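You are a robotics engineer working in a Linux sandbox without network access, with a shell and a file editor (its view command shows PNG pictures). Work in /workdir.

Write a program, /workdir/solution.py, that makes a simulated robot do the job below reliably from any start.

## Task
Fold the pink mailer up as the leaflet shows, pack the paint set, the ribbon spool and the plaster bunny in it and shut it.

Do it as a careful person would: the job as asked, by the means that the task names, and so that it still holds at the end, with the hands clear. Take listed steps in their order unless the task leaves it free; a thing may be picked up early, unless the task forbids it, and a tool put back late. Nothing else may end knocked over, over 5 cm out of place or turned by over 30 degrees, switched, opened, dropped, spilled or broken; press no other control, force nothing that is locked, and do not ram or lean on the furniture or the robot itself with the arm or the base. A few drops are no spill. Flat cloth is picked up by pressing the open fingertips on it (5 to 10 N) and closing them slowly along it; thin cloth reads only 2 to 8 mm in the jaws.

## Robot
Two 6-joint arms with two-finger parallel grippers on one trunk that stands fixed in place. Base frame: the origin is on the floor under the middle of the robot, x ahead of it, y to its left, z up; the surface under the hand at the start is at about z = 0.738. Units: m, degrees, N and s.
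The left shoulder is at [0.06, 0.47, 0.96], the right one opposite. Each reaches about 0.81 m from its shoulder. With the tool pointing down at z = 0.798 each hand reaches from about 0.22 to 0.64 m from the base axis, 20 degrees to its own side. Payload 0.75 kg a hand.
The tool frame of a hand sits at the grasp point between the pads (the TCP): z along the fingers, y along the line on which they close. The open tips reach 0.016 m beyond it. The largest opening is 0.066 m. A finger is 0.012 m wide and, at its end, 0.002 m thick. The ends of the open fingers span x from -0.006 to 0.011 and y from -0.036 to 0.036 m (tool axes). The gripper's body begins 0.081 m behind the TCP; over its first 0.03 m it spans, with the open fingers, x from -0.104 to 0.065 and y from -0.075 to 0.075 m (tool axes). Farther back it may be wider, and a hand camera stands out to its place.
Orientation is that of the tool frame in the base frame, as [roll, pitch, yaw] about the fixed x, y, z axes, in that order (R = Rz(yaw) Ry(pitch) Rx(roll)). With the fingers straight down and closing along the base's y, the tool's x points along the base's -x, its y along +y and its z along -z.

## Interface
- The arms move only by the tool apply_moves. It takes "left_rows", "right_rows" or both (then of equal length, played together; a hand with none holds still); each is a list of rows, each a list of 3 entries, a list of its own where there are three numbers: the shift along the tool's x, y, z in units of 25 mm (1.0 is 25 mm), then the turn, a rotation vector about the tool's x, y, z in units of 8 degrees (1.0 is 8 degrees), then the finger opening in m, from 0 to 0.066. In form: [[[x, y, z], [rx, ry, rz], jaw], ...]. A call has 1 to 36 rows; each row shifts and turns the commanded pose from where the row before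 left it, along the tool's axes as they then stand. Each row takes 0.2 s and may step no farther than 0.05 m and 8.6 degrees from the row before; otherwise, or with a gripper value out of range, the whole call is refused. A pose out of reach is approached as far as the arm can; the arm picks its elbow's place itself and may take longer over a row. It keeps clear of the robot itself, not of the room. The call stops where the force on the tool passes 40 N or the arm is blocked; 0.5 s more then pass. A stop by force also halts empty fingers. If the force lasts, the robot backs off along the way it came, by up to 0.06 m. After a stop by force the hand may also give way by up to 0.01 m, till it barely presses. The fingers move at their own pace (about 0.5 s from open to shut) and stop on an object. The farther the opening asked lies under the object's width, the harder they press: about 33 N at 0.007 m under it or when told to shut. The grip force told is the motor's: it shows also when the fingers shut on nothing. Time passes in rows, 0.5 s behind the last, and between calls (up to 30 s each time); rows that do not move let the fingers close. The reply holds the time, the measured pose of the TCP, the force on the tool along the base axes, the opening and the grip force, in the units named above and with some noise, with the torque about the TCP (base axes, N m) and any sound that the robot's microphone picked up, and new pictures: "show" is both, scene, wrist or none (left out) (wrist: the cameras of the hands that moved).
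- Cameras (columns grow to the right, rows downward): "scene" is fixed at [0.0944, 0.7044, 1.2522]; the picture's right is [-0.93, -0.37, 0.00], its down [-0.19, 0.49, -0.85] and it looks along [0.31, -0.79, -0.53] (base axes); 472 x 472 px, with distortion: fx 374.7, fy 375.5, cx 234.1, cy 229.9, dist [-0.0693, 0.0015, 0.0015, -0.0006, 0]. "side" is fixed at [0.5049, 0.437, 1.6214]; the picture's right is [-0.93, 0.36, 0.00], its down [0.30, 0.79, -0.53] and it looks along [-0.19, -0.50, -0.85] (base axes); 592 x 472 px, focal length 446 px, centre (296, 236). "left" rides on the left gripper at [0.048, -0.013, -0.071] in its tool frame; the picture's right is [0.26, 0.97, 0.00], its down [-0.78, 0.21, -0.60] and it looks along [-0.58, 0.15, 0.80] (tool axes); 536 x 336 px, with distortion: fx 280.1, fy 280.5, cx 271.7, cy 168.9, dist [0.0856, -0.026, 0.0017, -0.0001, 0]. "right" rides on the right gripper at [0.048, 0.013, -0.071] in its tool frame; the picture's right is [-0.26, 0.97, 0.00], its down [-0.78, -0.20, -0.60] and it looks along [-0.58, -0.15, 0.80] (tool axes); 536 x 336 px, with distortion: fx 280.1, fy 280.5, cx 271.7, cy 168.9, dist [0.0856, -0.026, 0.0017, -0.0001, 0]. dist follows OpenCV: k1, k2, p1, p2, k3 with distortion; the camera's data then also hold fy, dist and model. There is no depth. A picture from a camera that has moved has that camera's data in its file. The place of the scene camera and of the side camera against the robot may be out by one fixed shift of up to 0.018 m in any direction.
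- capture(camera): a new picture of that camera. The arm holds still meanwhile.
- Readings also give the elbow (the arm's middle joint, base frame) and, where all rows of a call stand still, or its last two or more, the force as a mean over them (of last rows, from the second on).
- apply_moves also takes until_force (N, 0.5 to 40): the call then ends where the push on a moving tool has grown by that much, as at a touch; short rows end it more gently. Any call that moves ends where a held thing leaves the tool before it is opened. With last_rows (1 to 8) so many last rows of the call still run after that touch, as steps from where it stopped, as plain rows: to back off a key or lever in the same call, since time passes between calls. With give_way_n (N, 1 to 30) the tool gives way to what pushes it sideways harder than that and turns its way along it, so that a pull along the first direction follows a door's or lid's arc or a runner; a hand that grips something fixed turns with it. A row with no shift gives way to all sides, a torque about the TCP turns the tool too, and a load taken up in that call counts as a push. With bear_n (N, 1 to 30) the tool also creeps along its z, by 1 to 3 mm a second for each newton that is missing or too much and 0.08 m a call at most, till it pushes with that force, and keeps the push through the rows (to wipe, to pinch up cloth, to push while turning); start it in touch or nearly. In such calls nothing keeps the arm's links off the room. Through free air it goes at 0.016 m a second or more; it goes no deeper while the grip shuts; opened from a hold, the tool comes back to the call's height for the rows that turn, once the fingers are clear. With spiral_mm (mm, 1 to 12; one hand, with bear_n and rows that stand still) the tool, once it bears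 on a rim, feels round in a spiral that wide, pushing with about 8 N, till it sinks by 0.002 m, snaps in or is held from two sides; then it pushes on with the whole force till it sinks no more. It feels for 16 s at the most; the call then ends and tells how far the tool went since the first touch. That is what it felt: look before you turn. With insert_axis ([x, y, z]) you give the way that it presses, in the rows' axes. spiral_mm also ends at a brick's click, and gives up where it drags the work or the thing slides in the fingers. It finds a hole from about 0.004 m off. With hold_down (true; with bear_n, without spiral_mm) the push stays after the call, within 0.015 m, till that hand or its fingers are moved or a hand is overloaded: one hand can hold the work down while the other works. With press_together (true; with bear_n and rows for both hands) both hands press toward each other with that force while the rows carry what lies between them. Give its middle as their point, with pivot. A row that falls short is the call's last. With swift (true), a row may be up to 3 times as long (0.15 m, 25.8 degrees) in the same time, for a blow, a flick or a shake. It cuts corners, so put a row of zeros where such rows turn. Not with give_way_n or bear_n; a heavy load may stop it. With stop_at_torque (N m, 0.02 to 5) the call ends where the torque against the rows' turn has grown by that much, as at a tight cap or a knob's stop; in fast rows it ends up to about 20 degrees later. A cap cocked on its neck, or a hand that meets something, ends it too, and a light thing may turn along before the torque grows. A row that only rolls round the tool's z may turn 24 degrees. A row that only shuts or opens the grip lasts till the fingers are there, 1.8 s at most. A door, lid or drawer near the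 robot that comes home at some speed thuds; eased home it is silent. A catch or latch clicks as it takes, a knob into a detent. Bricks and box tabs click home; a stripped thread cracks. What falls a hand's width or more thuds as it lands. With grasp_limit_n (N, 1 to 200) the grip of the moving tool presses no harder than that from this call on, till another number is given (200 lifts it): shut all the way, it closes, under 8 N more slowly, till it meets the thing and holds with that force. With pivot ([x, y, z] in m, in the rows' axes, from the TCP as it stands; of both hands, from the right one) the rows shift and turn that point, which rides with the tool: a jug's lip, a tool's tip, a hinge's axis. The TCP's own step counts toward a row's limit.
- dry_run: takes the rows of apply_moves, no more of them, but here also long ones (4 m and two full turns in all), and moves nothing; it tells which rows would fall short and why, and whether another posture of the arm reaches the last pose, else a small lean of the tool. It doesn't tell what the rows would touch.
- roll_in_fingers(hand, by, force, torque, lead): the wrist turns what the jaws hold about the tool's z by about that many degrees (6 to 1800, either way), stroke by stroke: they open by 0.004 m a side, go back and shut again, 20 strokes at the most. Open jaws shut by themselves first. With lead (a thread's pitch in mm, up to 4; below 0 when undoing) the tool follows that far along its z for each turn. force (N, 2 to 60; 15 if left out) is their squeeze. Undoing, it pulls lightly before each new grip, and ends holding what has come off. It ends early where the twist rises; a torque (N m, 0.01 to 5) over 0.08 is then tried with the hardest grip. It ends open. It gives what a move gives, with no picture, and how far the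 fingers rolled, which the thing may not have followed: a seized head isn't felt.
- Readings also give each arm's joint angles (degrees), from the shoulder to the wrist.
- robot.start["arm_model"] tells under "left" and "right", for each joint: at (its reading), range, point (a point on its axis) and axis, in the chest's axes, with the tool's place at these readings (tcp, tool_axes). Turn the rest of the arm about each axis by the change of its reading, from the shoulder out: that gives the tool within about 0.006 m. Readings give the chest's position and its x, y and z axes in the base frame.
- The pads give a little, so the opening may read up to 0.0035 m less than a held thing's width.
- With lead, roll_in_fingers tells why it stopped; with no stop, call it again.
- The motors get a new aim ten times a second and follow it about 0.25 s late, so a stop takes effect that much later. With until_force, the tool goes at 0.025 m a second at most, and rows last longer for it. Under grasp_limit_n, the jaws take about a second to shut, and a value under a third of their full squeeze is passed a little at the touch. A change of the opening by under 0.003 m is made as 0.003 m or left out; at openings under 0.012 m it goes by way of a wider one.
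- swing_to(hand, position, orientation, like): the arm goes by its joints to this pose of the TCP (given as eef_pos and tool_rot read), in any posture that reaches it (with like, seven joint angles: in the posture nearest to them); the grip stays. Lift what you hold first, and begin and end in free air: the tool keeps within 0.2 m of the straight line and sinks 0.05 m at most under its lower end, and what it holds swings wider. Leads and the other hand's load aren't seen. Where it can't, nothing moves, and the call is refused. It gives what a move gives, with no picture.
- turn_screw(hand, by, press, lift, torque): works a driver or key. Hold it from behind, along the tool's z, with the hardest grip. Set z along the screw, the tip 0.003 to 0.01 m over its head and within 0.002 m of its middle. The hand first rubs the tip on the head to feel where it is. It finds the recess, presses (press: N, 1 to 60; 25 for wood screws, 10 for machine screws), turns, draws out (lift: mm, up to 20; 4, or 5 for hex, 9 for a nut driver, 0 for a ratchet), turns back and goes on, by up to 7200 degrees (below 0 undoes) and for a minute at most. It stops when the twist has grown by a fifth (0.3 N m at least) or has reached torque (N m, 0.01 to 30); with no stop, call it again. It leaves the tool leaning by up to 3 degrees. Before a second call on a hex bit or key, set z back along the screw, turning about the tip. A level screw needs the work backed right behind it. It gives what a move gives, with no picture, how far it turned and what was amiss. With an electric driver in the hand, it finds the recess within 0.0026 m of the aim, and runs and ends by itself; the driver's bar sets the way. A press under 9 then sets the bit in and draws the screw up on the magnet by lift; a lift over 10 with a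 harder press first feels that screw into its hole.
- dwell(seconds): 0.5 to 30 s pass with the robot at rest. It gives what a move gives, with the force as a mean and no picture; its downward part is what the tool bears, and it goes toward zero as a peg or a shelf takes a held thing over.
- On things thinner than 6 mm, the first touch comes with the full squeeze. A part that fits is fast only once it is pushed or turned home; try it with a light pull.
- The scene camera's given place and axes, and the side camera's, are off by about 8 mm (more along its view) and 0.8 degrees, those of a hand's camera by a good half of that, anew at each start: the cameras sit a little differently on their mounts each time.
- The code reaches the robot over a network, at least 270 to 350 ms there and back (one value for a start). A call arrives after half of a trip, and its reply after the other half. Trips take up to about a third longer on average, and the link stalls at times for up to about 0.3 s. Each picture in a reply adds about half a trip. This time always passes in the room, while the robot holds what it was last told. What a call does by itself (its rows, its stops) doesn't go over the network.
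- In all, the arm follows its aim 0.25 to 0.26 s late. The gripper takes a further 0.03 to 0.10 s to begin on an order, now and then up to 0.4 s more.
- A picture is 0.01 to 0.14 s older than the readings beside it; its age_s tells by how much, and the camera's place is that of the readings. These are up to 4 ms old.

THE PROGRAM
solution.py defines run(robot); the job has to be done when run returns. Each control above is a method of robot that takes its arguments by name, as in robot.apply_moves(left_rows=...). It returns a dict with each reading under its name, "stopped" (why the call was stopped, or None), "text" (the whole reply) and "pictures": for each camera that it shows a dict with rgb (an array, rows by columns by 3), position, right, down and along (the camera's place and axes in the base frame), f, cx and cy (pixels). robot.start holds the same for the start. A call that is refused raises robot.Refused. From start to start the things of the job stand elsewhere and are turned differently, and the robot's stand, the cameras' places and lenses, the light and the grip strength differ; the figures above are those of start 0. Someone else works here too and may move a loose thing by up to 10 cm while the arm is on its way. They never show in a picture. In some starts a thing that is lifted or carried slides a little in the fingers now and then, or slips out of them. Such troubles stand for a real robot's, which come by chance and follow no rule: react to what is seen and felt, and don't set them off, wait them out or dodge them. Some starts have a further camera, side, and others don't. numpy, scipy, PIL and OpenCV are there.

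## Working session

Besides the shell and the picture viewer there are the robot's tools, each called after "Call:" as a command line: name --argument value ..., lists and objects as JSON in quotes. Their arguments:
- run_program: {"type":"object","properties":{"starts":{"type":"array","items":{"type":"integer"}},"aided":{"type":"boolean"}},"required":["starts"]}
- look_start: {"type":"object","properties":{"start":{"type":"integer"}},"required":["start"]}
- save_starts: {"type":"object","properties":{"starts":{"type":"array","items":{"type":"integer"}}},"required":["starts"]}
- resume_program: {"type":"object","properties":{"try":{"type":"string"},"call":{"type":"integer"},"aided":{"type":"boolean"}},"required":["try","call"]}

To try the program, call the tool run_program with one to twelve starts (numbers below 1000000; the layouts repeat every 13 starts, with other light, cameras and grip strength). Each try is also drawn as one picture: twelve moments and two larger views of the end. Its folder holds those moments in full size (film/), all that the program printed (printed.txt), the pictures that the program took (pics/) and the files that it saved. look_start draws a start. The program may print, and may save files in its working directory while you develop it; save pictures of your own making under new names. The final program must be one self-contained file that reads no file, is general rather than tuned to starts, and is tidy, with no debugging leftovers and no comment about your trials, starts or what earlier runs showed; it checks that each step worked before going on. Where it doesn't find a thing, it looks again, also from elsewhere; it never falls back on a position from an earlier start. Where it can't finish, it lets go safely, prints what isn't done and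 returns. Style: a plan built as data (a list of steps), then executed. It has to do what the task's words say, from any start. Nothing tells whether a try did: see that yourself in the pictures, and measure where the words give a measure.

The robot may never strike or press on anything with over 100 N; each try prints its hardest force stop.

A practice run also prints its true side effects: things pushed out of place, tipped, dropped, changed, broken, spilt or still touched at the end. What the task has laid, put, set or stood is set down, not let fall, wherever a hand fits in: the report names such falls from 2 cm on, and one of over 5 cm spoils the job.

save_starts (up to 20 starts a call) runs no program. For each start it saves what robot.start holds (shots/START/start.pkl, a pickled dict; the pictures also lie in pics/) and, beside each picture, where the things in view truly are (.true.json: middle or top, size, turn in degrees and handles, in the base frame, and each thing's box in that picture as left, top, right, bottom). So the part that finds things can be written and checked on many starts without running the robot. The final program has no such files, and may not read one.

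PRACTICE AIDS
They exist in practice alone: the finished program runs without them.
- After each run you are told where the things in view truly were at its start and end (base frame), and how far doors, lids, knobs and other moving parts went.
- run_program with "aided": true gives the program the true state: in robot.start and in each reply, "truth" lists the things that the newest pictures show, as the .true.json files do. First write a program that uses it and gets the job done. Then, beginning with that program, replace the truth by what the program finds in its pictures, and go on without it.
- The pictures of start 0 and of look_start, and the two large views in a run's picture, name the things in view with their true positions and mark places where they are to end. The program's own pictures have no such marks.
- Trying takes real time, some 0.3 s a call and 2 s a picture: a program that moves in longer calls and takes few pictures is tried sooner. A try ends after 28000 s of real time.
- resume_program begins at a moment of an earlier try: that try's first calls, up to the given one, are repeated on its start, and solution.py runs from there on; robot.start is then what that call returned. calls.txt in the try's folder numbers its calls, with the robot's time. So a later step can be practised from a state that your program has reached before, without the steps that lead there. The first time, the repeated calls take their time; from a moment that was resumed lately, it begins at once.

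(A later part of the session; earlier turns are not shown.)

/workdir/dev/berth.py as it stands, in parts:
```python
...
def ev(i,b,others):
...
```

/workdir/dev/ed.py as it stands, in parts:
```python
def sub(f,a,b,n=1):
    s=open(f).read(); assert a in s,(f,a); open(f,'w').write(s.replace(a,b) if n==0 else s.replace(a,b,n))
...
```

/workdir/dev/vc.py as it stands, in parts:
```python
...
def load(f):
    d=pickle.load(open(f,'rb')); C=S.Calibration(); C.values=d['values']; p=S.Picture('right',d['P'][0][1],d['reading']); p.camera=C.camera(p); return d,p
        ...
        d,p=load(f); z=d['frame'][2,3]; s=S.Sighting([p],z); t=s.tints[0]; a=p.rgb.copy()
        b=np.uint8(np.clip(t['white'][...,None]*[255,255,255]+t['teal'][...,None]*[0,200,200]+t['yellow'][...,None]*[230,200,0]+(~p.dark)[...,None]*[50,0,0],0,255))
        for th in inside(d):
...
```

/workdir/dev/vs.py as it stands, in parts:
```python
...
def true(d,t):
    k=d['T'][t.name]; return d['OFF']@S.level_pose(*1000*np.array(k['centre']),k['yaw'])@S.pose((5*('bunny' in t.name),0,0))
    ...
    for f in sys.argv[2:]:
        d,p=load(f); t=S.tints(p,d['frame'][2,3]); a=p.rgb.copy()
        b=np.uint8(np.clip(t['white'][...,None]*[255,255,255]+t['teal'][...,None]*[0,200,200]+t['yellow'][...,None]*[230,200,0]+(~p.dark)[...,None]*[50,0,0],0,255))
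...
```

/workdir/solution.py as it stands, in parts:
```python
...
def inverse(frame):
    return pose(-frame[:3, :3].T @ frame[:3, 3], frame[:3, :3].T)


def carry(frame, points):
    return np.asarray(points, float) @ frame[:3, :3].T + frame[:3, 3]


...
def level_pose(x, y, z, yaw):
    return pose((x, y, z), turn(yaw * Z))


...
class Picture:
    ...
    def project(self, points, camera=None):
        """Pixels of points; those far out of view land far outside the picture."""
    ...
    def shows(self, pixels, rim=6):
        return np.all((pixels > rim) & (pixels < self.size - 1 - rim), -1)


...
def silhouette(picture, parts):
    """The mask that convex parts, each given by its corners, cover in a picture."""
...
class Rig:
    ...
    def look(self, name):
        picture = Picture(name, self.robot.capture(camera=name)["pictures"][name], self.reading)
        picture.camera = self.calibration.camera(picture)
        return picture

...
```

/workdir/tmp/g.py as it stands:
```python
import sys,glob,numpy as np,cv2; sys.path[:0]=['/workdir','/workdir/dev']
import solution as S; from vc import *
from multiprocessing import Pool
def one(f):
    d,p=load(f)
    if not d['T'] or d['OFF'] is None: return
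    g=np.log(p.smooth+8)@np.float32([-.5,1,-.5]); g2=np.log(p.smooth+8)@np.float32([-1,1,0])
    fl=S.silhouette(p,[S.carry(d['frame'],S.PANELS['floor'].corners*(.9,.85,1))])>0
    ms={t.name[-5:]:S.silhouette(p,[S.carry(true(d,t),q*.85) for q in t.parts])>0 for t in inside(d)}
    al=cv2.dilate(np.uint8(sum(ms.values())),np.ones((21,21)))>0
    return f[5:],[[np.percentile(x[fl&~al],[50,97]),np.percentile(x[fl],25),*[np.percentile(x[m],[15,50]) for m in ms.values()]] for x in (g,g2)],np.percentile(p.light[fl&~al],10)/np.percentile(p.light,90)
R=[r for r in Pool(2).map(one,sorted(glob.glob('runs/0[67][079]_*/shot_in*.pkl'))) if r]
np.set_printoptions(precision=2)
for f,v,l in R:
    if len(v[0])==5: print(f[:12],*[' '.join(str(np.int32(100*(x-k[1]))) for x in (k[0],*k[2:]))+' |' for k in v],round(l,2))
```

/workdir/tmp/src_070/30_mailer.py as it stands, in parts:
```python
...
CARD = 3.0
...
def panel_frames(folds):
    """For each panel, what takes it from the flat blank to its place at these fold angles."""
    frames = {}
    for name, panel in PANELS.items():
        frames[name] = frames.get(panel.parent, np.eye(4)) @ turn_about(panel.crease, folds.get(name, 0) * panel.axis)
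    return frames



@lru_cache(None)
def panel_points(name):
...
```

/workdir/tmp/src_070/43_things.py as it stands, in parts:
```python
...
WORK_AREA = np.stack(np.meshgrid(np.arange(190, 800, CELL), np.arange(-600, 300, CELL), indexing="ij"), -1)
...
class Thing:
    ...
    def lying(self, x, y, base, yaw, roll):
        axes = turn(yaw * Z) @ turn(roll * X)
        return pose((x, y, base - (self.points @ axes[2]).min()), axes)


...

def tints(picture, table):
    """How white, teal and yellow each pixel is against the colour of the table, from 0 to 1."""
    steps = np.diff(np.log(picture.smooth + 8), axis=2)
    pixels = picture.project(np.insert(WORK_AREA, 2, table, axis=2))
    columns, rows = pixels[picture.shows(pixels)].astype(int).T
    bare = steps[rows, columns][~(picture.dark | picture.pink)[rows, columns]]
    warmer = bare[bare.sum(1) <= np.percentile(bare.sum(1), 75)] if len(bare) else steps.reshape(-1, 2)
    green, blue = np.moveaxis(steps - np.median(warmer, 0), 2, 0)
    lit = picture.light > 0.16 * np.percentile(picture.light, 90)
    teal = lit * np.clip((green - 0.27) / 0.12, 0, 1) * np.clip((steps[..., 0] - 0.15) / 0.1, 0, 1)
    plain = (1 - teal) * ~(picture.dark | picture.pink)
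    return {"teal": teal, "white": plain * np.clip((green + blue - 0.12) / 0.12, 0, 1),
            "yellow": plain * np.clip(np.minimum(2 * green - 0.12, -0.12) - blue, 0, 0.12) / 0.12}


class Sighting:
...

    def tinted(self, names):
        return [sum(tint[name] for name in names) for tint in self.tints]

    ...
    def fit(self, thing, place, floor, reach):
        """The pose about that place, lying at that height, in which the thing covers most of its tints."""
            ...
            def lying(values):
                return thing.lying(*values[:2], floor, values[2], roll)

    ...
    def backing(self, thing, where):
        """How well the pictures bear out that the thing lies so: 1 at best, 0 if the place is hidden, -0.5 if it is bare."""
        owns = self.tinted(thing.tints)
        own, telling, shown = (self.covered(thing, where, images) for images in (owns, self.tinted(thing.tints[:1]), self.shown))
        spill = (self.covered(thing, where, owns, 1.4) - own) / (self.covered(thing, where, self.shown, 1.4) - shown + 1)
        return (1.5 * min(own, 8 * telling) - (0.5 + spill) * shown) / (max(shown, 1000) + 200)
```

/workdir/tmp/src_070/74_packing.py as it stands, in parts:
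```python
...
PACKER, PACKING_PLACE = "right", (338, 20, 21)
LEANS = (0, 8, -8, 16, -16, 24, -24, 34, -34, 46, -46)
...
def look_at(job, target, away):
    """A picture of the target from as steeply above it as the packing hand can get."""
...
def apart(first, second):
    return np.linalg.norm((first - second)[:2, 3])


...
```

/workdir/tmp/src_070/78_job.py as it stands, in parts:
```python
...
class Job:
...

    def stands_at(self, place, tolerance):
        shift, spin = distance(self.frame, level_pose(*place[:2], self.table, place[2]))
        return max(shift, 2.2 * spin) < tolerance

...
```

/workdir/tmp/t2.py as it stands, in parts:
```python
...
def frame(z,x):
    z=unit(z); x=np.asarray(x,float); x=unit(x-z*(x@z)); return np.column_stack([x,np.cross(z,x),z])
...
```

```bash
cd /workdir && sed -i 's/np.percentile(x\[fl\],25)/0*np.percentile(x[fl],25)/; s/,np.percentile(p.light\[fl&~al\],10)\/np.percentile(p.light,90)/,np.percentile(g[p.pink],[50,80])/; s/for k in v\],round(l,2))/for k in v[:1]],np.int32(100*l))/' tmp/g.py; python3 tmp/g.py
```

```text
067_start10/ [-28 -21] [-6  1] [ 3 24] [-16  -4] | [-24 -21]
067_start13/ [-21 -18] [-1  1] [18 21] [-1  0] | [-23 -19]
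067_start14/ [-33 -21] [-2  2] [10 27] [-11  -3] | [-21 -20]
067_start15/ [-21 -18] [0 6] [21 24] [-2  0] | [-22 -18]
067_start18/ [-32 -19] [-2  0] [10 31] [-2  0] | [-20 -19]
067_start25/ [-23 -20] [-3  3] [14 17] [-6 -2] | [-22 -21]
069_start14/ [-27 -20] [-6  0] [10 23] [-12  -3] | [-24 -20]
069_start15/ [-21 -18] [0 6] [21 24] [-1  0] | [-22 -18]
069_start16/ [-27 -21] [-8  0] [ 3 19] [-6 -2] | [-24 -21]
069_start17/ [-24 -19] [-3  2] [14 23] [-5 -1] | [-22 -18]
069_start20/ [-22 -19] [-3  0] [14 18] [-3 -1] | [-23 -20]
069_start21/ [-20 -19] [-1  2] [16 22] [-1  0] | [-20 -19]
069_start22/ [-26 -20] [-5  2] [13 25] [-10  -3] | [-22 -20]
069_start23/ [-22 -18] [-3  1] [14 24] [-4  0] | [-21 -18]
069_start26/ [-20 -17] [0 3] [21 23] [0 1] | [-24 -18]
069_start31/ [-22 -19] [0 5] [20 23] [-1  0] | [-24 -19]
070_start19/ [-35 -21] [-5  0] [15 27] [-7 -4] | [-21 -19]
070_start24/ [-23 -18] [-4  2] [15 25] [-1  0] | [-21 -18]
070_start27/ [-24 -17] [0 6] [12 22] [-5  0] | [-19 -17]
070_start28/ [-20 -18] [0 7] [16 19] [-1  0] | [-21 -18]
070_start29/ [-29 -21] [-13   2] [ 1 26] [-5 -1] | [-25 -21]
070_start30/ [-21 -18] [-1  1] [18 21] [-2  0] | [-21 -19]
070_start32/ [-31 -19] [-3  2] [17 29] [-8 -4] | [-21 -18]
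070_start34/ [-23 -18] [-6  1] [15 27] [-2  0] | [-21 -18]
070_start35/ [-28 -21] [-4  3] [15 27] [-6 -2] | [-23 -20]
070_start38/ [-20 -17] [0 3] [17 19] [-2  0] | [-21 -18]
070_start39/ [-19 -16] [0 3] [22 27] [0 0] | [-20 -17]
070_start45/ [-32 -22] [-6  0] [13 25] [-13  -7] | [-23 -21]
```

```bash
cd /workdir && cat src/42_tracking.py | sed -n 1,60p; grep -n "Sighting(" src/*.py dev/*.py | cut -c1-120
```

```text
# ---------------------------------------------------------------- following the mailer as it is folded

def search(score, start, spread, rounds=12, size=36):
    """The values near the start that score best, found by a shrinking cloud of guesses."""
    chance, best = np.random.default_rng(0), np.asarray(start, float)
    middle, cloud, top = best, np.diag(np.square(spread)), score(best)
    for _ in range(rounds):
        guesses = chance.multivariate_normal(middle, cloud, size)
        scores = np.array([score(guess) for guess in guesses])
        order = np.argsort(-scores)[:size // 5]
        if scores[order[0]] > top:
            best, top = guesses[order[0]], scores[order[0]]
        kept = np.vstack([guesses[order], best])
        cloud = 0.4 * cloud + 0.6 * (kept - middle).T @ (kept - middle) / len(kept)
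        middle = kept.mean(0)
    return best


def silhouette(picture, parts):
    """The mask that convex parts, each given by its corners, cover in a picture."""
    mask = np.zeros(picture.size[::-1], np.uint8)
    pixels = np.round(16 * picture.project(np.vstack(parts))).astype(np.int32)
    for corners in np.split(pixels, np.cumsum([len(part) for part in parts])[:-1]):
        cv2.fillConvexPoly(mask, cv2.convexHull(corners), 1, shift=4)
    return mask


def support(picture, evidence, parts):
    """The evidence that the parts cover in a picture, in square millimetres."""
    mask = silhouette(picture, parts)
    scale = np.linalg.norm(parts[0].mean(0) - picture.camera[:3, 3]) / picture.focal[0]
    return cv2.mean(evidence, mask)[0] * cv2.countNonZero(mask) * scale ** 2


CREASES = [name for name in PANELS if PANELS[name].parent]


def rim_points(spacing=4.0):
    """Points along the edges of all panels: the panel's number, the point and the edge's direction."""
    rows = []
    for number, panel in enumerate(PANELS.values()):
        for a, b in zip(panel.corners, np.roll(panel.corners, -1, 0)):
            count = int(np.linalg.norm(b - a) / spacing)
            rows += [(number, a + (b - a) * (i + 0.5) / count, unit(b - a)) for i in range(count)]
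    return [np.array(column) for column in zip(*rows)]


RIM_PANEL, RIM_POINTS, RIM_DIRECTIONS = rim_points()


class Shape:
    """The mailer at some place on the table, with some fold angles."""

    def __init__(self, values, table):
        self.frame = level_pose(*values[:2], table, values[2])
        self.folds = dict(zip(CREASES, values[3:]))
        self.frames = np.array([self.frame @ frame for frame in panel_frames(self.folds).values()])

src/74_packing.py:81:        sighting = Sighting(pictures, job.table)
src/74_packing.py:85:                    if spot(job, Sighting([look_at(job, where[:3, 3], 250)], job.table), thing, whe
src/74_packing.py:97:        sighting = Sighting([look_at(job, job.loose[thing][:3, 3], 200)], job.table)
src/74_packing.py:171:    sighting = Sighting([rig.look(PACKER)], job.table)
src/74_packing.py:257:    sighting = Sighting([look_at(job, job.frame[:3, 3], 290)], job.table)
dev/bfit.py:10:    s=S.Sighting([p],d['frame'][2,3]); w[2,3]=d['frame'][2,3]+5+23
dev/carve.py:9:    s=S.Sighting([p],d['frame'][2,3]); b=s.backing(t,S.shifted(w,-6*S.Z))
dev/sp.py:6:    d,p=load(f); z=d['frame'][2,3]; s=S.Sighting([p],z); out=[]
dev/vc.py:12:        d,p=load(f); z=d['frame'][2,3]; s=S.Sighting([p],z); t=s.tints[0]; a=p.rgb.copy()
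dev/vi.py:11:        s=S.Sighting([p for p in P if p.name in cams],z)
dev/vi.py:15:        P=[load(f)[1][0] for f in fs]; T=true(d,t.name); t0=time.time(); W,q=S.Sighting(P,z).fit(t,T[:2,3]+
```

```bash
cd /workdir && python3 - <<'E'
import sys; sys.path.insert(0,'dev')
from ed import *
f='src/43_things.py'
s=open(f).read()
a=s.index('def tints('); b=s.index('    def tinted(')
s=s[:a]+'''def ramp(values, low, high):
    return np.clip((values - low) / (high - low), 0, 1)


def tints(picture, table, inside):
    """How white, teal and yellow each pixel is, from 0 to 1: against the colour of the table or,
    inside the mailer, against the card, whose glow dims and colours all that lies there."""
    steps = np.diff(np.log(picture.smooth + 8), axis=2)
    pixels = picture.project(np.insert(WORK_AREA, 2, table, axis=2))
    columns, rows = pixels[picture.shows(pixels)].astype(int).T
    bare = steps[rows, columns][~(picture.dark | picture.pink)[rows, columns]]
    warmer = bare[bare.sum(1) <= np.percentile(bare.sum(1), 75)] if len(bare) else steps.reshape(-1, 2)
    green, blue = np.moveaxis(steps - np.median(warmer, 0), 2, 0)
    lit = picture.light > 0.16 * np.percentile(picture.light, 90)
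    teal = lit * np.where(inside, ramp(steps[..., 0], 0.05, 0.15), ramp(green, 0.27, 0.39) * ramp(steps[..., 0], 0.15, 0.25))
    plain = (1 - teal) * np.where(inside, lit * ramp(steps @ (1, -1), -0.32, -0.2), ~(picture.dark | picture.pink))
    yellow = plain * ramp(np.minimum(2 * green - 0.12, -0.12) - blue, 0, 0.12)
    return {"teal": teal, "yellow": yellow, "white": np.where(inside, plain - yellow, plain * ramp(green + blue, 0.12, 0.24))}


class Sighting:
    """What some pictures say about the things, with the mailer in that frame and folded so."""

    def __init__(self, pictures, frame, folds):
        self.pictures, self.table = pictures, frame[2, 3]
        insides = [silhouette(picture, [carry(frame, mouth(folds))]) > 0 for picture in pictures]
        self.tints = [tints(picture, self.table, inside) for picture, inside in zip(pictures, insides)]
        self.shown = [np.maximum(~picture.dark | inside & (picture.pinkness > 0.25 * picture.light), sum(tint.values()))
                      for picture, inside, tint in zip(pictures, insides, self.tints)]

'''+s[b:]
open(f,'w').write(s)
s=open('src/30_mailer.py').read()
s=s.replace('    return frames\n\n\n\n','    return frames\n\n\n').rstrip('\n')+'''


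def mouth(folds):
    """The corners of the opening between the tops of the front and the back wall."""
    frames = panel_frames(folds)
    return np.array([carry(frames[wall], (u, v, CARD)) for wall, u in (("front wall", -126), ("back wall", 126)) for v in (-82, 82)])
'''
open('src/30_mailer.py','w').write(s)
f='src/74_packing.py'
sub(f,"Sighting(pictures, job.table)","job.sight(*pictures)")
sub(f,"Sighting([look_at(job, where[:3, 3], 250)], job.table)","job.sight(look_at(job, where[:3, 3], 250))")
sub(f,"Sighting([look_at(job, job.loose[thing][:3, 3], 200)], job.table)","job.sight(look_at(job, job.loose[thing][:3, 3], 200))")
sub(f,"Sighting([rig.look(PACKER)], job.table)","job.sight(rig.look(PACKER))")
sub(f,"Sighting([look_at(job, job.frame[:3, 3], 290)], job.table)","job.sight(look_at(job, job.frame[:3, 3], 290))")
sub('src/78_job.py','''    def stands_at(''','''    def sight(self, *pictures):
        return Sighting(pictures, self.frame, self.folds)

    def stands_at(''')
sub('dev/vc.py',"S.Sighting([p],z)","S.Sighting([p],d['frame'],d['folds'])")
sub('dev/vc.py',"(~p.dark)[...,None]","s.shown[0][...,None]")
sub('dev/sp.py',"S.Sighting([p],z)","S.Sighting([p],d['frame'],{} if int(f.split('_')[-1][:-4])<100 else {'front wall':90,'back wall':90})")
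sub('dev/vs.py',"S.tints(p,d['frame'][2,3])","S.tints(p,d['frame'][2,3],False)")
E
./mk; python3 dev/vc.py tmp/v.png runs/070_start19/shot_in2_883.pkl runs/070_start32/shot_in2_866.pkl runs/070_start45/shot_in2_771.pkl runs/070_start34/shot_in2_748.pkl
cat > dev/cin.py <<'E'
import sys,glob,numpy as np,cv2; sys.path[:0]=['/workdir','/workdir/dev']
import solution as S; from vc import *
from multiprocessing import Pool
def one(f):
    d,p=load(f); out=[]
    if not d['T'] or d['OFF'] is None: return []
    s=S.Sighting([p],d['frame'],d['folds']); z=d['frame'][2,3]; rng=np.random.default_rng(len(f))
    for t in S.THINGS:
        if t in inside(d):
            w=true(d,t); e=s.fit(t,w[:2,3]+rng.normal(0,5,2),z+3,8); u,v,_=S.carry(S.inverse(d['frame'])@e,t.points).T
            out.append((f[5:],t.name,1,s.backing(t,e),S.apart(e,w),u.min(),u.max(),np.abs(v).max()))
        else:
            w=d['frame']@t.lying(*t.berth[:2],3,t.berth[2],0); e=s.fit(t,w[:2,3],z+3,8)
            out.append((f[5:],t.name,0,s.backing(t,e),min(S.apart(e,true(d,o)) for o in inside(d)),s.backing(t,w),0,0))
    return out
R=sum(Pool(2).map(one,sorted(glob.glob(sys.argv[1]))),[])
np.set_printoptions(precision=2)
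for t in S.THINGS:
  for k in (1,0):
    r=np.array([x[3:] for x in R if x[1]==t.name and x[2]==k])
    if len(r): print(t.name,k,len(r),*np.percentile(r,[0,50,100],axis=0).T)
for x in R:
    if x[2] and (x[3]<.4 or x[4]>8) or not x[2] and x[3]>.2 and x[4]>25: print(x[:3],np.array(x[3:]))
E
python3 dev/cin.py 'runs/0[67][079]_*/shot_in*.pkl'
```

```text
070_start19/shot_in2_883.pkl t set b0.81 true b0.78 e1 u-33..47 v52
070_start19/shot_in2_883.pkl spool b0.73 true b0.72 e1 u-32..16 v76
070_start19/shot_in2_883.pkl bunny b0.68 true b0.58 e3 u-16..38 v29
070_start32/shot_in2_866.pkl t set b0.81 true b0.79 e0 u-33..47 v57
070_start32/shot_in2_866.pkl spool b0.84 true b0.77 e2 u-28..20 v81
070_start32/shot_in2_866.pkl bunny b0.78 true b0.63 e14 u-13..40 v24
070_start45/shot_in2_771.pkl t set b0.78 true b0.76 e1 u-37..43 v63
070_start45/shot_in2_771.pkl spool b0.83 true b0.82 e1 u-31..17 v74
070_start45/shot_in2_771.pkl bunny b0.65 true b0.47 e15 u-18..36 v17
070_start34/shot_in2_748.pkl t set b0.75 true b0.63 e2 u-34..46 v58
070_start34/shot_in2_748.pkl spool b0.88 true b0.80 e2 u-26..22 v75
070_start34/shot_in2_748.pkl bunny b0.75 true b0.71 e1 u-2..52 v20
paint set 1 94 [0.72 0.82 0.9 ] [0.31 1.11 3.89] [-40.5  -35.87 -29.73] [40.24 44.72 50.27] [52.32 59.01 64.9 ]
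ribbon spool 1 61 [0.74 0.88 0.91] [0.08 1.29 4.73] [-32.23 -28.04 -23.69] [15.41 19.81 23.98] [66.94 71.34 80.97]
ribbon spool 0 33 [-0.66 -0.56 -0.06] [ 2.65 15.2  94.8 ] [-0.46 -0.46 -0.46] [0. 0. 0.] [0. 0. 0.]
plaster bunny 1 28 [0.63 0.76 0.79] [ 0.29  2.64 15.21] [-18.05  -7.55  -1.33] [35.69 45.95 51.99] [16.34 18.24 28.53]
plaster bunny 0 66 [0.02 0.21 0.3 ] [ 8.74 18.07 20.52] [-0.49 -0.45 -0.45] [0. 0. 0.] [0. 0. 0.]
('069_start22/shot_in3_744.pkl', 'plaster bunny', 1) [  0.7   14.14 -14.1   39.77  18.45]
('070_start32/shot_in2_866.pkl', 'plaster bunny', 1) [  0.78  14.66 -12.83  40.15  23.64]
('070_start38/shot_in3_746.pkl', 'plaster bunny', 1) [  0.75  13.85 -12.34  40.89  19.08]
('070_start45/shot_in2_771.pkl', 'plaster bunny', 1) [  0.65  15.21 -18.05  35.69  16.34]
```

View /workdir/tmp/v.png

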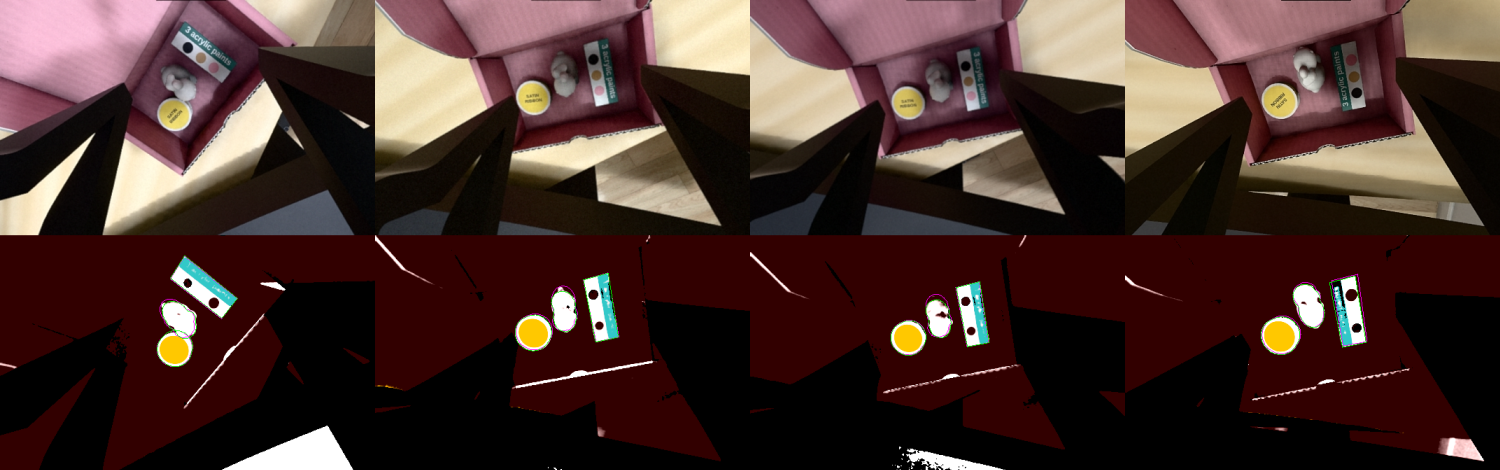

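```bash
cd /workdir && cat > tmp/g.py <<'E'
import sys,glob,pickle,numpy as np; sys.path[:0]=['/workdir','/workdir/dev']
import solution as S
for d in sorted(glob.glob('runs/0[67][09]_*')):
    if d[5:8] not in('069','070'): continue
    L=pickle.load(open(d+'/log.pkl','rb')); out={}; box=None; last=None
    for e in L:
        T={t['name']:t for t in e['rep'].get('truth',[])}
        if 'pink mailer' not in T: continue
        m=T['pink mailer']; box=S.level_pose(*(1000*np.array(m['centre'])),m['yaw']+90)
        ins={k[-5]:S.carry(S.inverse(box),1000*np.array(T[k]['centre'])) for k in('paint set','ribbon spool','plaster bunny') if k in T}
        ins={k:v for k,v in ins.items() if np.abs(v[:2]).max()<90}
        key='c%d'%len(ins) if 'check_contents' in e['where'] else 'raise' if 'raise_lid' in e['where'] else 'shut' if 'shut_lid' in e['where'] else None
        if key and (key[0]!='c' or key not in out): out.setdefault(key,{}).update(ins)
    print(d[5:].replace('_start','/'),*[k+':'+' '.join(f'{v[k][0]:.0f},{v[k][1]:.0f}' for v in out.values() if k in v)+' |' for k in 'tsb'])
E
python3 tmp/g.py
```

```text
069/14 t:6,-41 6,-41 7,-46 6,-47 4,-48 | s:-4,46 -4,48 -7,48 -9,50 | b:18,-1 17,-1 15,-1 |
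069/15 t:4,-40 4,-40 3,-45 2,-45 0,-46 | s:-4,47 -5,48 -7,48 -8,49 | b:19,0 19,0 18,1 |
069/16 t:1,-44 1,-43 1,-44 0,-44 -0,-44 | s:-4,43 -4,45 -6,45 -7,47 | b:21,-0 20,-1 19,-0 |
069/17 t:5,-40 6,-39 6,-41 5,-41 3,-42 | s:-3,46 -4,49 -6,49 -8,51 | b:20,3 20,2 18,3 |
069/19 t:4,-40 4,-40 | s:-5,47 | b: |
069/20 t:8,-41 9,-40 8,-45 8,-45 6,-46 | s:-2,48 -2,51 -1,51 -4,52 | b:24,2 25,2 23,1 |
069/21 t:5,-42 5,-42 4,-45 4,-47 2,-49 | s:-2,47 -3,49 -8,54 -10,57 | b:22,-2 23,0 20,1 |
069/22 t:1,-42 1,-42 -0,-48 0,-48 -1,-49 | s:-4,48 -5,49 -6,49 -7,51 | b:17,-0 17,-1 15,-0 |
069/23 t:2,-42 3,-42 1,-44 1,-45 0,-46 | s:-5,48 -6,49 -7,49 -9,50 | b:25,1 26,0 24,0 |
069/24 t: | s: | b: |
069/26 t:5,-43 4,-43 4,-44 4,-44 3,-46 | s:-6,46 -7,47 -7,48 -9,49 | b:20,2 21,2 18,2 |
069/31 t:9,-42 9,-42 8,-45 8,-46 7,-46 | s:-2,46 -3,50 -4,51 -7,53 | b:19,-1 19,-1 17,0 |
070/19 t:6,-38 7,-37 7,-37 | s:-4,45 -9,52 | b:13,11 |
070/24 t:6,-40 6,-41 5,-43 6,-43 3,-44 | s:-4,46 -4,49 -5,49 -8,50 | b:23,1 23,1 20,2 |
070/27 t:4,-41 4,-41 3,-42 4,-42 1,-44 | s:-2,45 -3,45 -7,51 -9,54 | b:20,4 19,8 16,8 |
070/28 t:6,-42 6,-42 7,-44 7,-44 6,-46 | s:-5,44 -5,47 -14,55 -15,57 | b:15,1 14,5 12,4 |
070/29 t:5,-43 4,-42 5,-46 5,-46 2,-46 | s:-3,44 -5,49 -7,50 -9,51 | b:26,-0 25,-0 24,1 |
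070/30 t:4,-43 4,-44 3,-46 1,-48 1,-50 | s:-3,46 -6,50 -10,56 -11,57 | b:17,-0 16,3 15,3 |
070/32 t:5,-41 5,-42 4,-43 | s:-5,47 -5,54 | b:17,4 |
070/34 t:7,-39 8,-38 7,-43 | s:0,47 -2,51 | b:27,3 |
070/35 t:4,-41 4,-41 4,-45 3,-45 2,-46 | s:-6,46 -7,48 -6,49 -9,50 | b:14,3 14,3 12,2 |
070/38 t:3,-42 3,-42 3,-46 2,-46 1,-45 | s:-3,46 -4,49 -6,51 -6,53 | b:18,1 18,1 17,1 |
070/39 t:3,-42 3,-42 1,-48 1,-49 -1,-49 | s:-3,47 -4,49 -9,53 -11,56 | b:25,0 23,3 22,4 |
070/45 t:3,-41 2,-42 3,-46 | s:-4,46 -6,51 | b:15,-0 |
```

```bash
cd /workdir && cat dev/berth.py; cat dev/fake.py
```

```text
import sys,pickle; sys.path[:0]=['/workdir']
import solution as S, numpy as np
from solution import *
st=pickle.load(open('runs/064_start9/state_16.pkl','rb'))
folds=st['job']['folds']; card=card_points(folds)
cal=Calibration(); cal.values=st['values']; F=level_pose(*PACKING_PLACE[:2],st['B'][2,3],PACKING_PLACE[2])
def pts(t,b,yaw=None):
    return carry(t.lying(b[0],b[1],CARD,b[2],0),t.points)
def ev(i,b,others):
    t=THINGS[i]; P=pts(t,(0,0,0)); h=min(16,.62*np.ptp(P[:,2])); w=np.ptp(P[:,1]); out=[]
    O=np.vstack([pts(THINGS[j],bb) for j,bb in others]) if others else None
    for flip in (0,180):
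        row=[]
        for lean in sorted(LEANS):
            T=level_pose(*b[:2],CARD,b[2])@hand_pose(h*Z,flip,lean,flip)@pose(8*Z)
            r=min(hand_solid(round(w+8)).away(carry(inverse(shifted(T,l*Z)),card)).min() for l in(0,45,95))
            q=[cal.joints_for('right',F@shifted(T,l*Z)) for l in (0,45,95)]
            ok=all(leeway(j)>1 and j[2]>28 for j in q)
            o=hand_solid(round(w+8)).away(carry(inverse(T),O)).min() if others else None
            row.append('   -   ' if not ok else f'{r:3.0f}'+(f'/{o:<3.0f}' if others else '    '))
        print(t.name[:6],b,flip,*row)
print(sorted(LEANS))
for b in ((5,-40,0),(5,-45,0),(5,-49,0)): ev(0,b,[])
for b in ((0,48,90),(-8,45,90),(-13,44,90),(-12,44,60),(-12,44,120)): ev(1,b,[])
for b,s,p in (((18,2,0),(0,48,90),(5,-40,0)),((18,0,0),(-8,45,90),(5,-46,0)),((18,2,0),(-13,44,90),(5,-46,0))): print(s,p); ev(2,b,[(0,p),(1,s)])
"""fake.py layout first last: dry run of the plan's steps against a kinematic stand-in: reach and clearance only"""
import sys,pickle,os,io,contextlib,traceback; sys.path[:0]=['/workdir','/workdir/dev']
import solution as S, numpy as np
from scipy.spatial.transform import Rotation
from design import clr
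S.STATE=os.environ.get('ST',f"{'061' if sys.argv[1]=='9' else '065'}_start{sys.argv[1]}/state_2.pkl"); S.FAKE=True; S.body=None; S.TRIES=1; S.VERBOSE=False
lay,first,S.UPTO=map(int,sys.argv[1:4]); S.FROM=first-1; st=pickle.load(open('/workdir/runs/'+S.STATE,'rb'))
D=np.array(eval(os.environ.get('D','0,0,0')),float)
DONE={3:{'back wall':52},4:{'back wall':79,'lid':-53,'left back ear':-12,'right back ear':-24},5:{'front wall':88,'left front ear':-12,'right front ear':-15},6:{'left back ear':87},7:{'left front ear':87},8:{'right back ear':87},9:{'right front ear':87},
10:{'right outer wall':33,'right inner wall':45},11:{'right outer wall':90,'right wall top':90,'right inner wall':90,'back wall':89,'lid':-58},12:{'left outer wall':33,'left inner wall':45},13:{'left outer wall':90,'left wall top':90,'left inner wall':90},14:{'tuck flap':78},15:{'left lid wing':87},16:{'right lid wing':86},20:{'lid':8}}
exec(os.environ.get('X',''),S.__dict__)
AT={3:S.BACK_WALL_PLACE,5:S.FRONT_WALL_PLACE,6:S.EAR_PLACE,10:S.SIDE_WALL_PLACES['right'],12:S.SIDE_WALL_PLACES['left'],14:S.LID_PLACE,17:S.PACKING_PLACE,20:S.SHUTTING_PLACE}
class Fake:
    class Refused(Exception): pass
    def __init__(s): s.start=dict(st['reading'],pictures={})
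    def prepare(s,job):
        z=job.table
        for i in range(first):
            job.folds.update(DONE.get(i,{}))
            if i in AT: job.frame=S.level_pose(*AT[i][:2],z,AT[i][2])
        job.folds.update(eval(os.environ.get('FO','{}')))
        if os.environ.get('FO'): job.recover()
        job.frame=S.pose((*D[:2],0))@job.frame@S.level_pose(0,0,0,D[2]); job.stand_back()
    def rep(s):
        r=dict(s.start,text='t: click',stopped=None)
        for h,a in S.rig.arms.items():
            T=S.forward(h,a.aim)@S.inverse(S.TIP_FROM_TCP)
            r[h+'_eef_pos']=T[:3,3]/1000; r[h+'_tool_rot']=Rotation.from_matrix(T[:3,:3]).as_euler('xyz',degrees=True); r[h+'_joint angles']=np.insert(a.aim,2,0); r[h+'_finger_gap']=max(a.jaw,W[0])/1000
        return r
    def apply_moves(s,**k): return s.rep()
    dwell=swing_to=apply_moves
W=[2]; S.Rig.look=lambda s,n:None
class Sight:
    def __init__(s,*a): s.loose=dict(S.job.loose)
    def fit(s,t,*a): return S.job.frame@S.job.packed[t] if t in S.job.packed else s.loose[t]
    def backing(s,*a): return 1
    def likely_places(s,t): return []
S.Sighting=Sight; _take=S.take
def take(job,t,plan):
    W[0]=plan.width; q=[job.rig.calibration.joints_for('right',T).round() for T in (plan.take,plan.put)]
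    print('PLAN',t.name,'lean',np.degrees(np.arccos(-plan.take[2,2])).round(),*q,plan.put[:2,3].round(),file=sys.stderr); _take(job,t,plan)
S.take=take; _put=S.put
def put(*a): _put(*a); W[0]=2
S.put=put
LAST=[0]; _vet=S.Rig.vet
def v2(s,ways):
    fr=[f for f in traceback.extract_stack() if f.filename.endswith('solution.py')]
    tips={k:s.tip(k) for k in S.HANDS}; g={k:s.gap(k) for k in S.HANDS}; worst={}; n=len(next(iter(ways.values())))
    def note(k,v,i,lim):
        if v<lim and v<worst.get(k,(1e9,))[0]: worst[k]=(v,i)
    for i,stage in enumerate(zip(*ways.values())):
        for h,a in zip(ways,stage):
            q=s.calibration.joints_for(h,a.pose); tips[h],g[h]=a.pose,a.jaw
            if q is None: note(h[0]+':FAR',0,i,1); continue
            m=np.minimum(q-S.JOINT_RANGE[:,0],S.JOINT_RANGE[:,1]-q); note(f'{h[0]}:J{m.argmin()+1}',m.min(),i,8); note(h[0]+':q3',q[2],i,45)
            note(h[0]+':platform',S.off_platform(S.forward(h,q+S.give(h,q,a.push)),a.jaw),i,22)
        note('hands',S.hands_apart(tips,g),i,9)
        if fr[3].name!='pack':
            for h in ways:
                for t,w in S.job.loose.items(): note('things',S.hand_solid(round(g[h])).away(S.carry(S.inverse(tips[h])@w,t.points)).min(),i,25)
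        if os.environ.get('F'):
            for h in list(ways)[:1]:
                for k,v in clr(S.inverse(S.job.frame)@tips[h],g[h],S.job.folds).items(): note(h[0]+':'+k,v,i,3)
    key={k:round(v/3) for k,(v,i) in worst.items()}; new=key!=LAST[0]; LAST[0]=key
    if worst and new and not os.environ.get('Q'): print('VET',fr[3].name,[f for f in fr if f.name not in('follow','move','travel','grip','approach')][-1].line[:48],'|',' '.join(f'{k}={v:.0f}@{i}' for k,(v,i) in worst.items()),f'/{n}',file=sys.stderr)
    _vet(s,ways)
S.Rig.vet=v2
os.chdir('/workdir/tmp'); b=io.StringIO()
with contextlib.redirect_stdout(b): S.run(Fake())
print('layout',lay,'calls',S.spy.n-st['n'],*[l for l in b.getvalue().split('\n') if any(k in l for k in('TROUBLE','CRASH','FAIL','real'))])
```

```bash
cd /workdir && python3 - <<'E'
s=open('dev/berth.py').read(); s=s[:s.index('print(sorted(LEANS))')].replace('min(16,','min(14,')
s+='''print(sorted(LEANS))
for b in ((3,-43,0),(3,-47,0),(3,-50,0)): ev(0,b,[])
for b in ((-4,45,90),(-4,40,90),(-9,40,90),(-9,40,60),(-9,40,120),(-12,38,45),(-12,38,135),(-14,38,0)): ev(1,b,[])
for b,s,p in (((18,0,0),(-4,45,90),(3,-43,0)),((18,-3,0),(-9,40,90),(3,-46,0)),((18,-3,0),(-14,38,90),(3,-46,0))): print(s,p); ev(2,b,[(0,p),(1,s)])
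'''
open('dev/berth.py','w').write(s)
E
python3 dev/berth.py
```

```text
[-46, -34, -24, -16, -8, 0, 8, 16, 24, 34, 46]
paint  (3, -43, 0) 0    -       -       -     -6       2       3       2       2       1      -8     -10    
paint  (3, -43, 0) 180 -10      -8       1       2       2       3      -0     -12        -       -       -   
paint  (3, -47, 0) 0    -       -       -     -6      -2      -1      -2      -2      -2      -8     -11    
paint  (3, -47, 0) 180 -11      -8      -2      -2      -2      -1      -2     -12        -       -       -   
paint  (3, -50, 0) 0    -       -       -     -6      -4      -4      -4      -5      -5      -8      -8    
paint  (3, -50, 0) 180  -8      -8      -5      -5      -4      -4      -4     -13        -       -       -   
ribbon (-4, 45, 90) 0    -       -       -       -       -      5       4       4      -0     -17     -21    
ribbon (-4, 45, 90) 180 -10       3       4       4       4        -       -       -       -       -       -   
ribbon (-4, 40, 90) 0    -       -       -       -       -      5       4       4       2     -14     -21    
ribbon (-4, 40, 90) 180  -9       2       4       4       4       5        -       -       -       -       -   
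ribbon (-9, 40, 90) 0    -       -       -       -       -     -0      -1      -1      -1     -14     -20    
ribbon (-9, 40, 90) 180  -8      -2      -1      -1      -1      -0        -       -       -       -       -   
ribbon (-9, 40, 60) 0    -       -       -       -       -     -3      -7     -10     -10     -11     -12    
ribbon (-9, 40, 60) 180 -12     -16     -10     -10      -7      -3        -       -       -       -       -   
ribbon (-9, 40, 120) 0    -       -       -       -     -8      -5      -1      -4     -17     -21     -25    
ribbon (-9, 40, 120) 180 -25      -9      -3       1      -1      -5      -8        -       -       -       -   
ribbon (-12, 38, 45) 0    -       -       -       -       -       -       -       -       -       -       -   
ribbon (-12, 38, 45) 180    -    -10     -11     -10      -9      -5        -       -       -       -       -   
ribbon (-12, 38, 135) 0    -    -12     -12     -12      -9      -5      -0       1     -12        -       -   
ribbon (-12, 38, 135) 180    -       -     -6       1      -0      -5      -9     -12     -12        -       -   
ribbon (-14, 38, 0) 0    -       -       -       -       -     -3      -3      -3     -10     -10     -11    
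ribbon (-14, 38, 0) 180 -11     -10     -10      -3      -3      -3        -       -       -       -       -   
(-4, 45, 90) (3, -43, 0)
plaste (18, 0, 0) 0    -       -       -       -       -      8/-0    8/-1    8/-3    8/-4    5/-4   -4/-5 
plaste (18, 0, 0) 180  -4/-5   -5/-4   -0/-4    8/-3    8/-1    8/-0     -       -       -       -       -   
(-9, 40, 90) (3, -46, 0)
plaste (18, -3, 0) 0    -       -       -       -       -      8/-0    8/-1    8/-2    8/-3    5/-3   -4/-5 
plaste (18, -3, 0) 180  -4/-5   -5/-3   -0/-3    8/-2    8/-1    8/-0     -       -       -       -       -   
(-14, 38, 90) (3, -46, 0)
plaste (18, -3, 0) 0    -       -       -       -       -      8/-0    8/-0    8/-0    8/-2    5/-3   -4/-5 
plaste (18, -3, 0) 180  -4/-5   -5/-3   -0/-2    8/-0    8/-0    8/-0     -       -       -       -       -   
```

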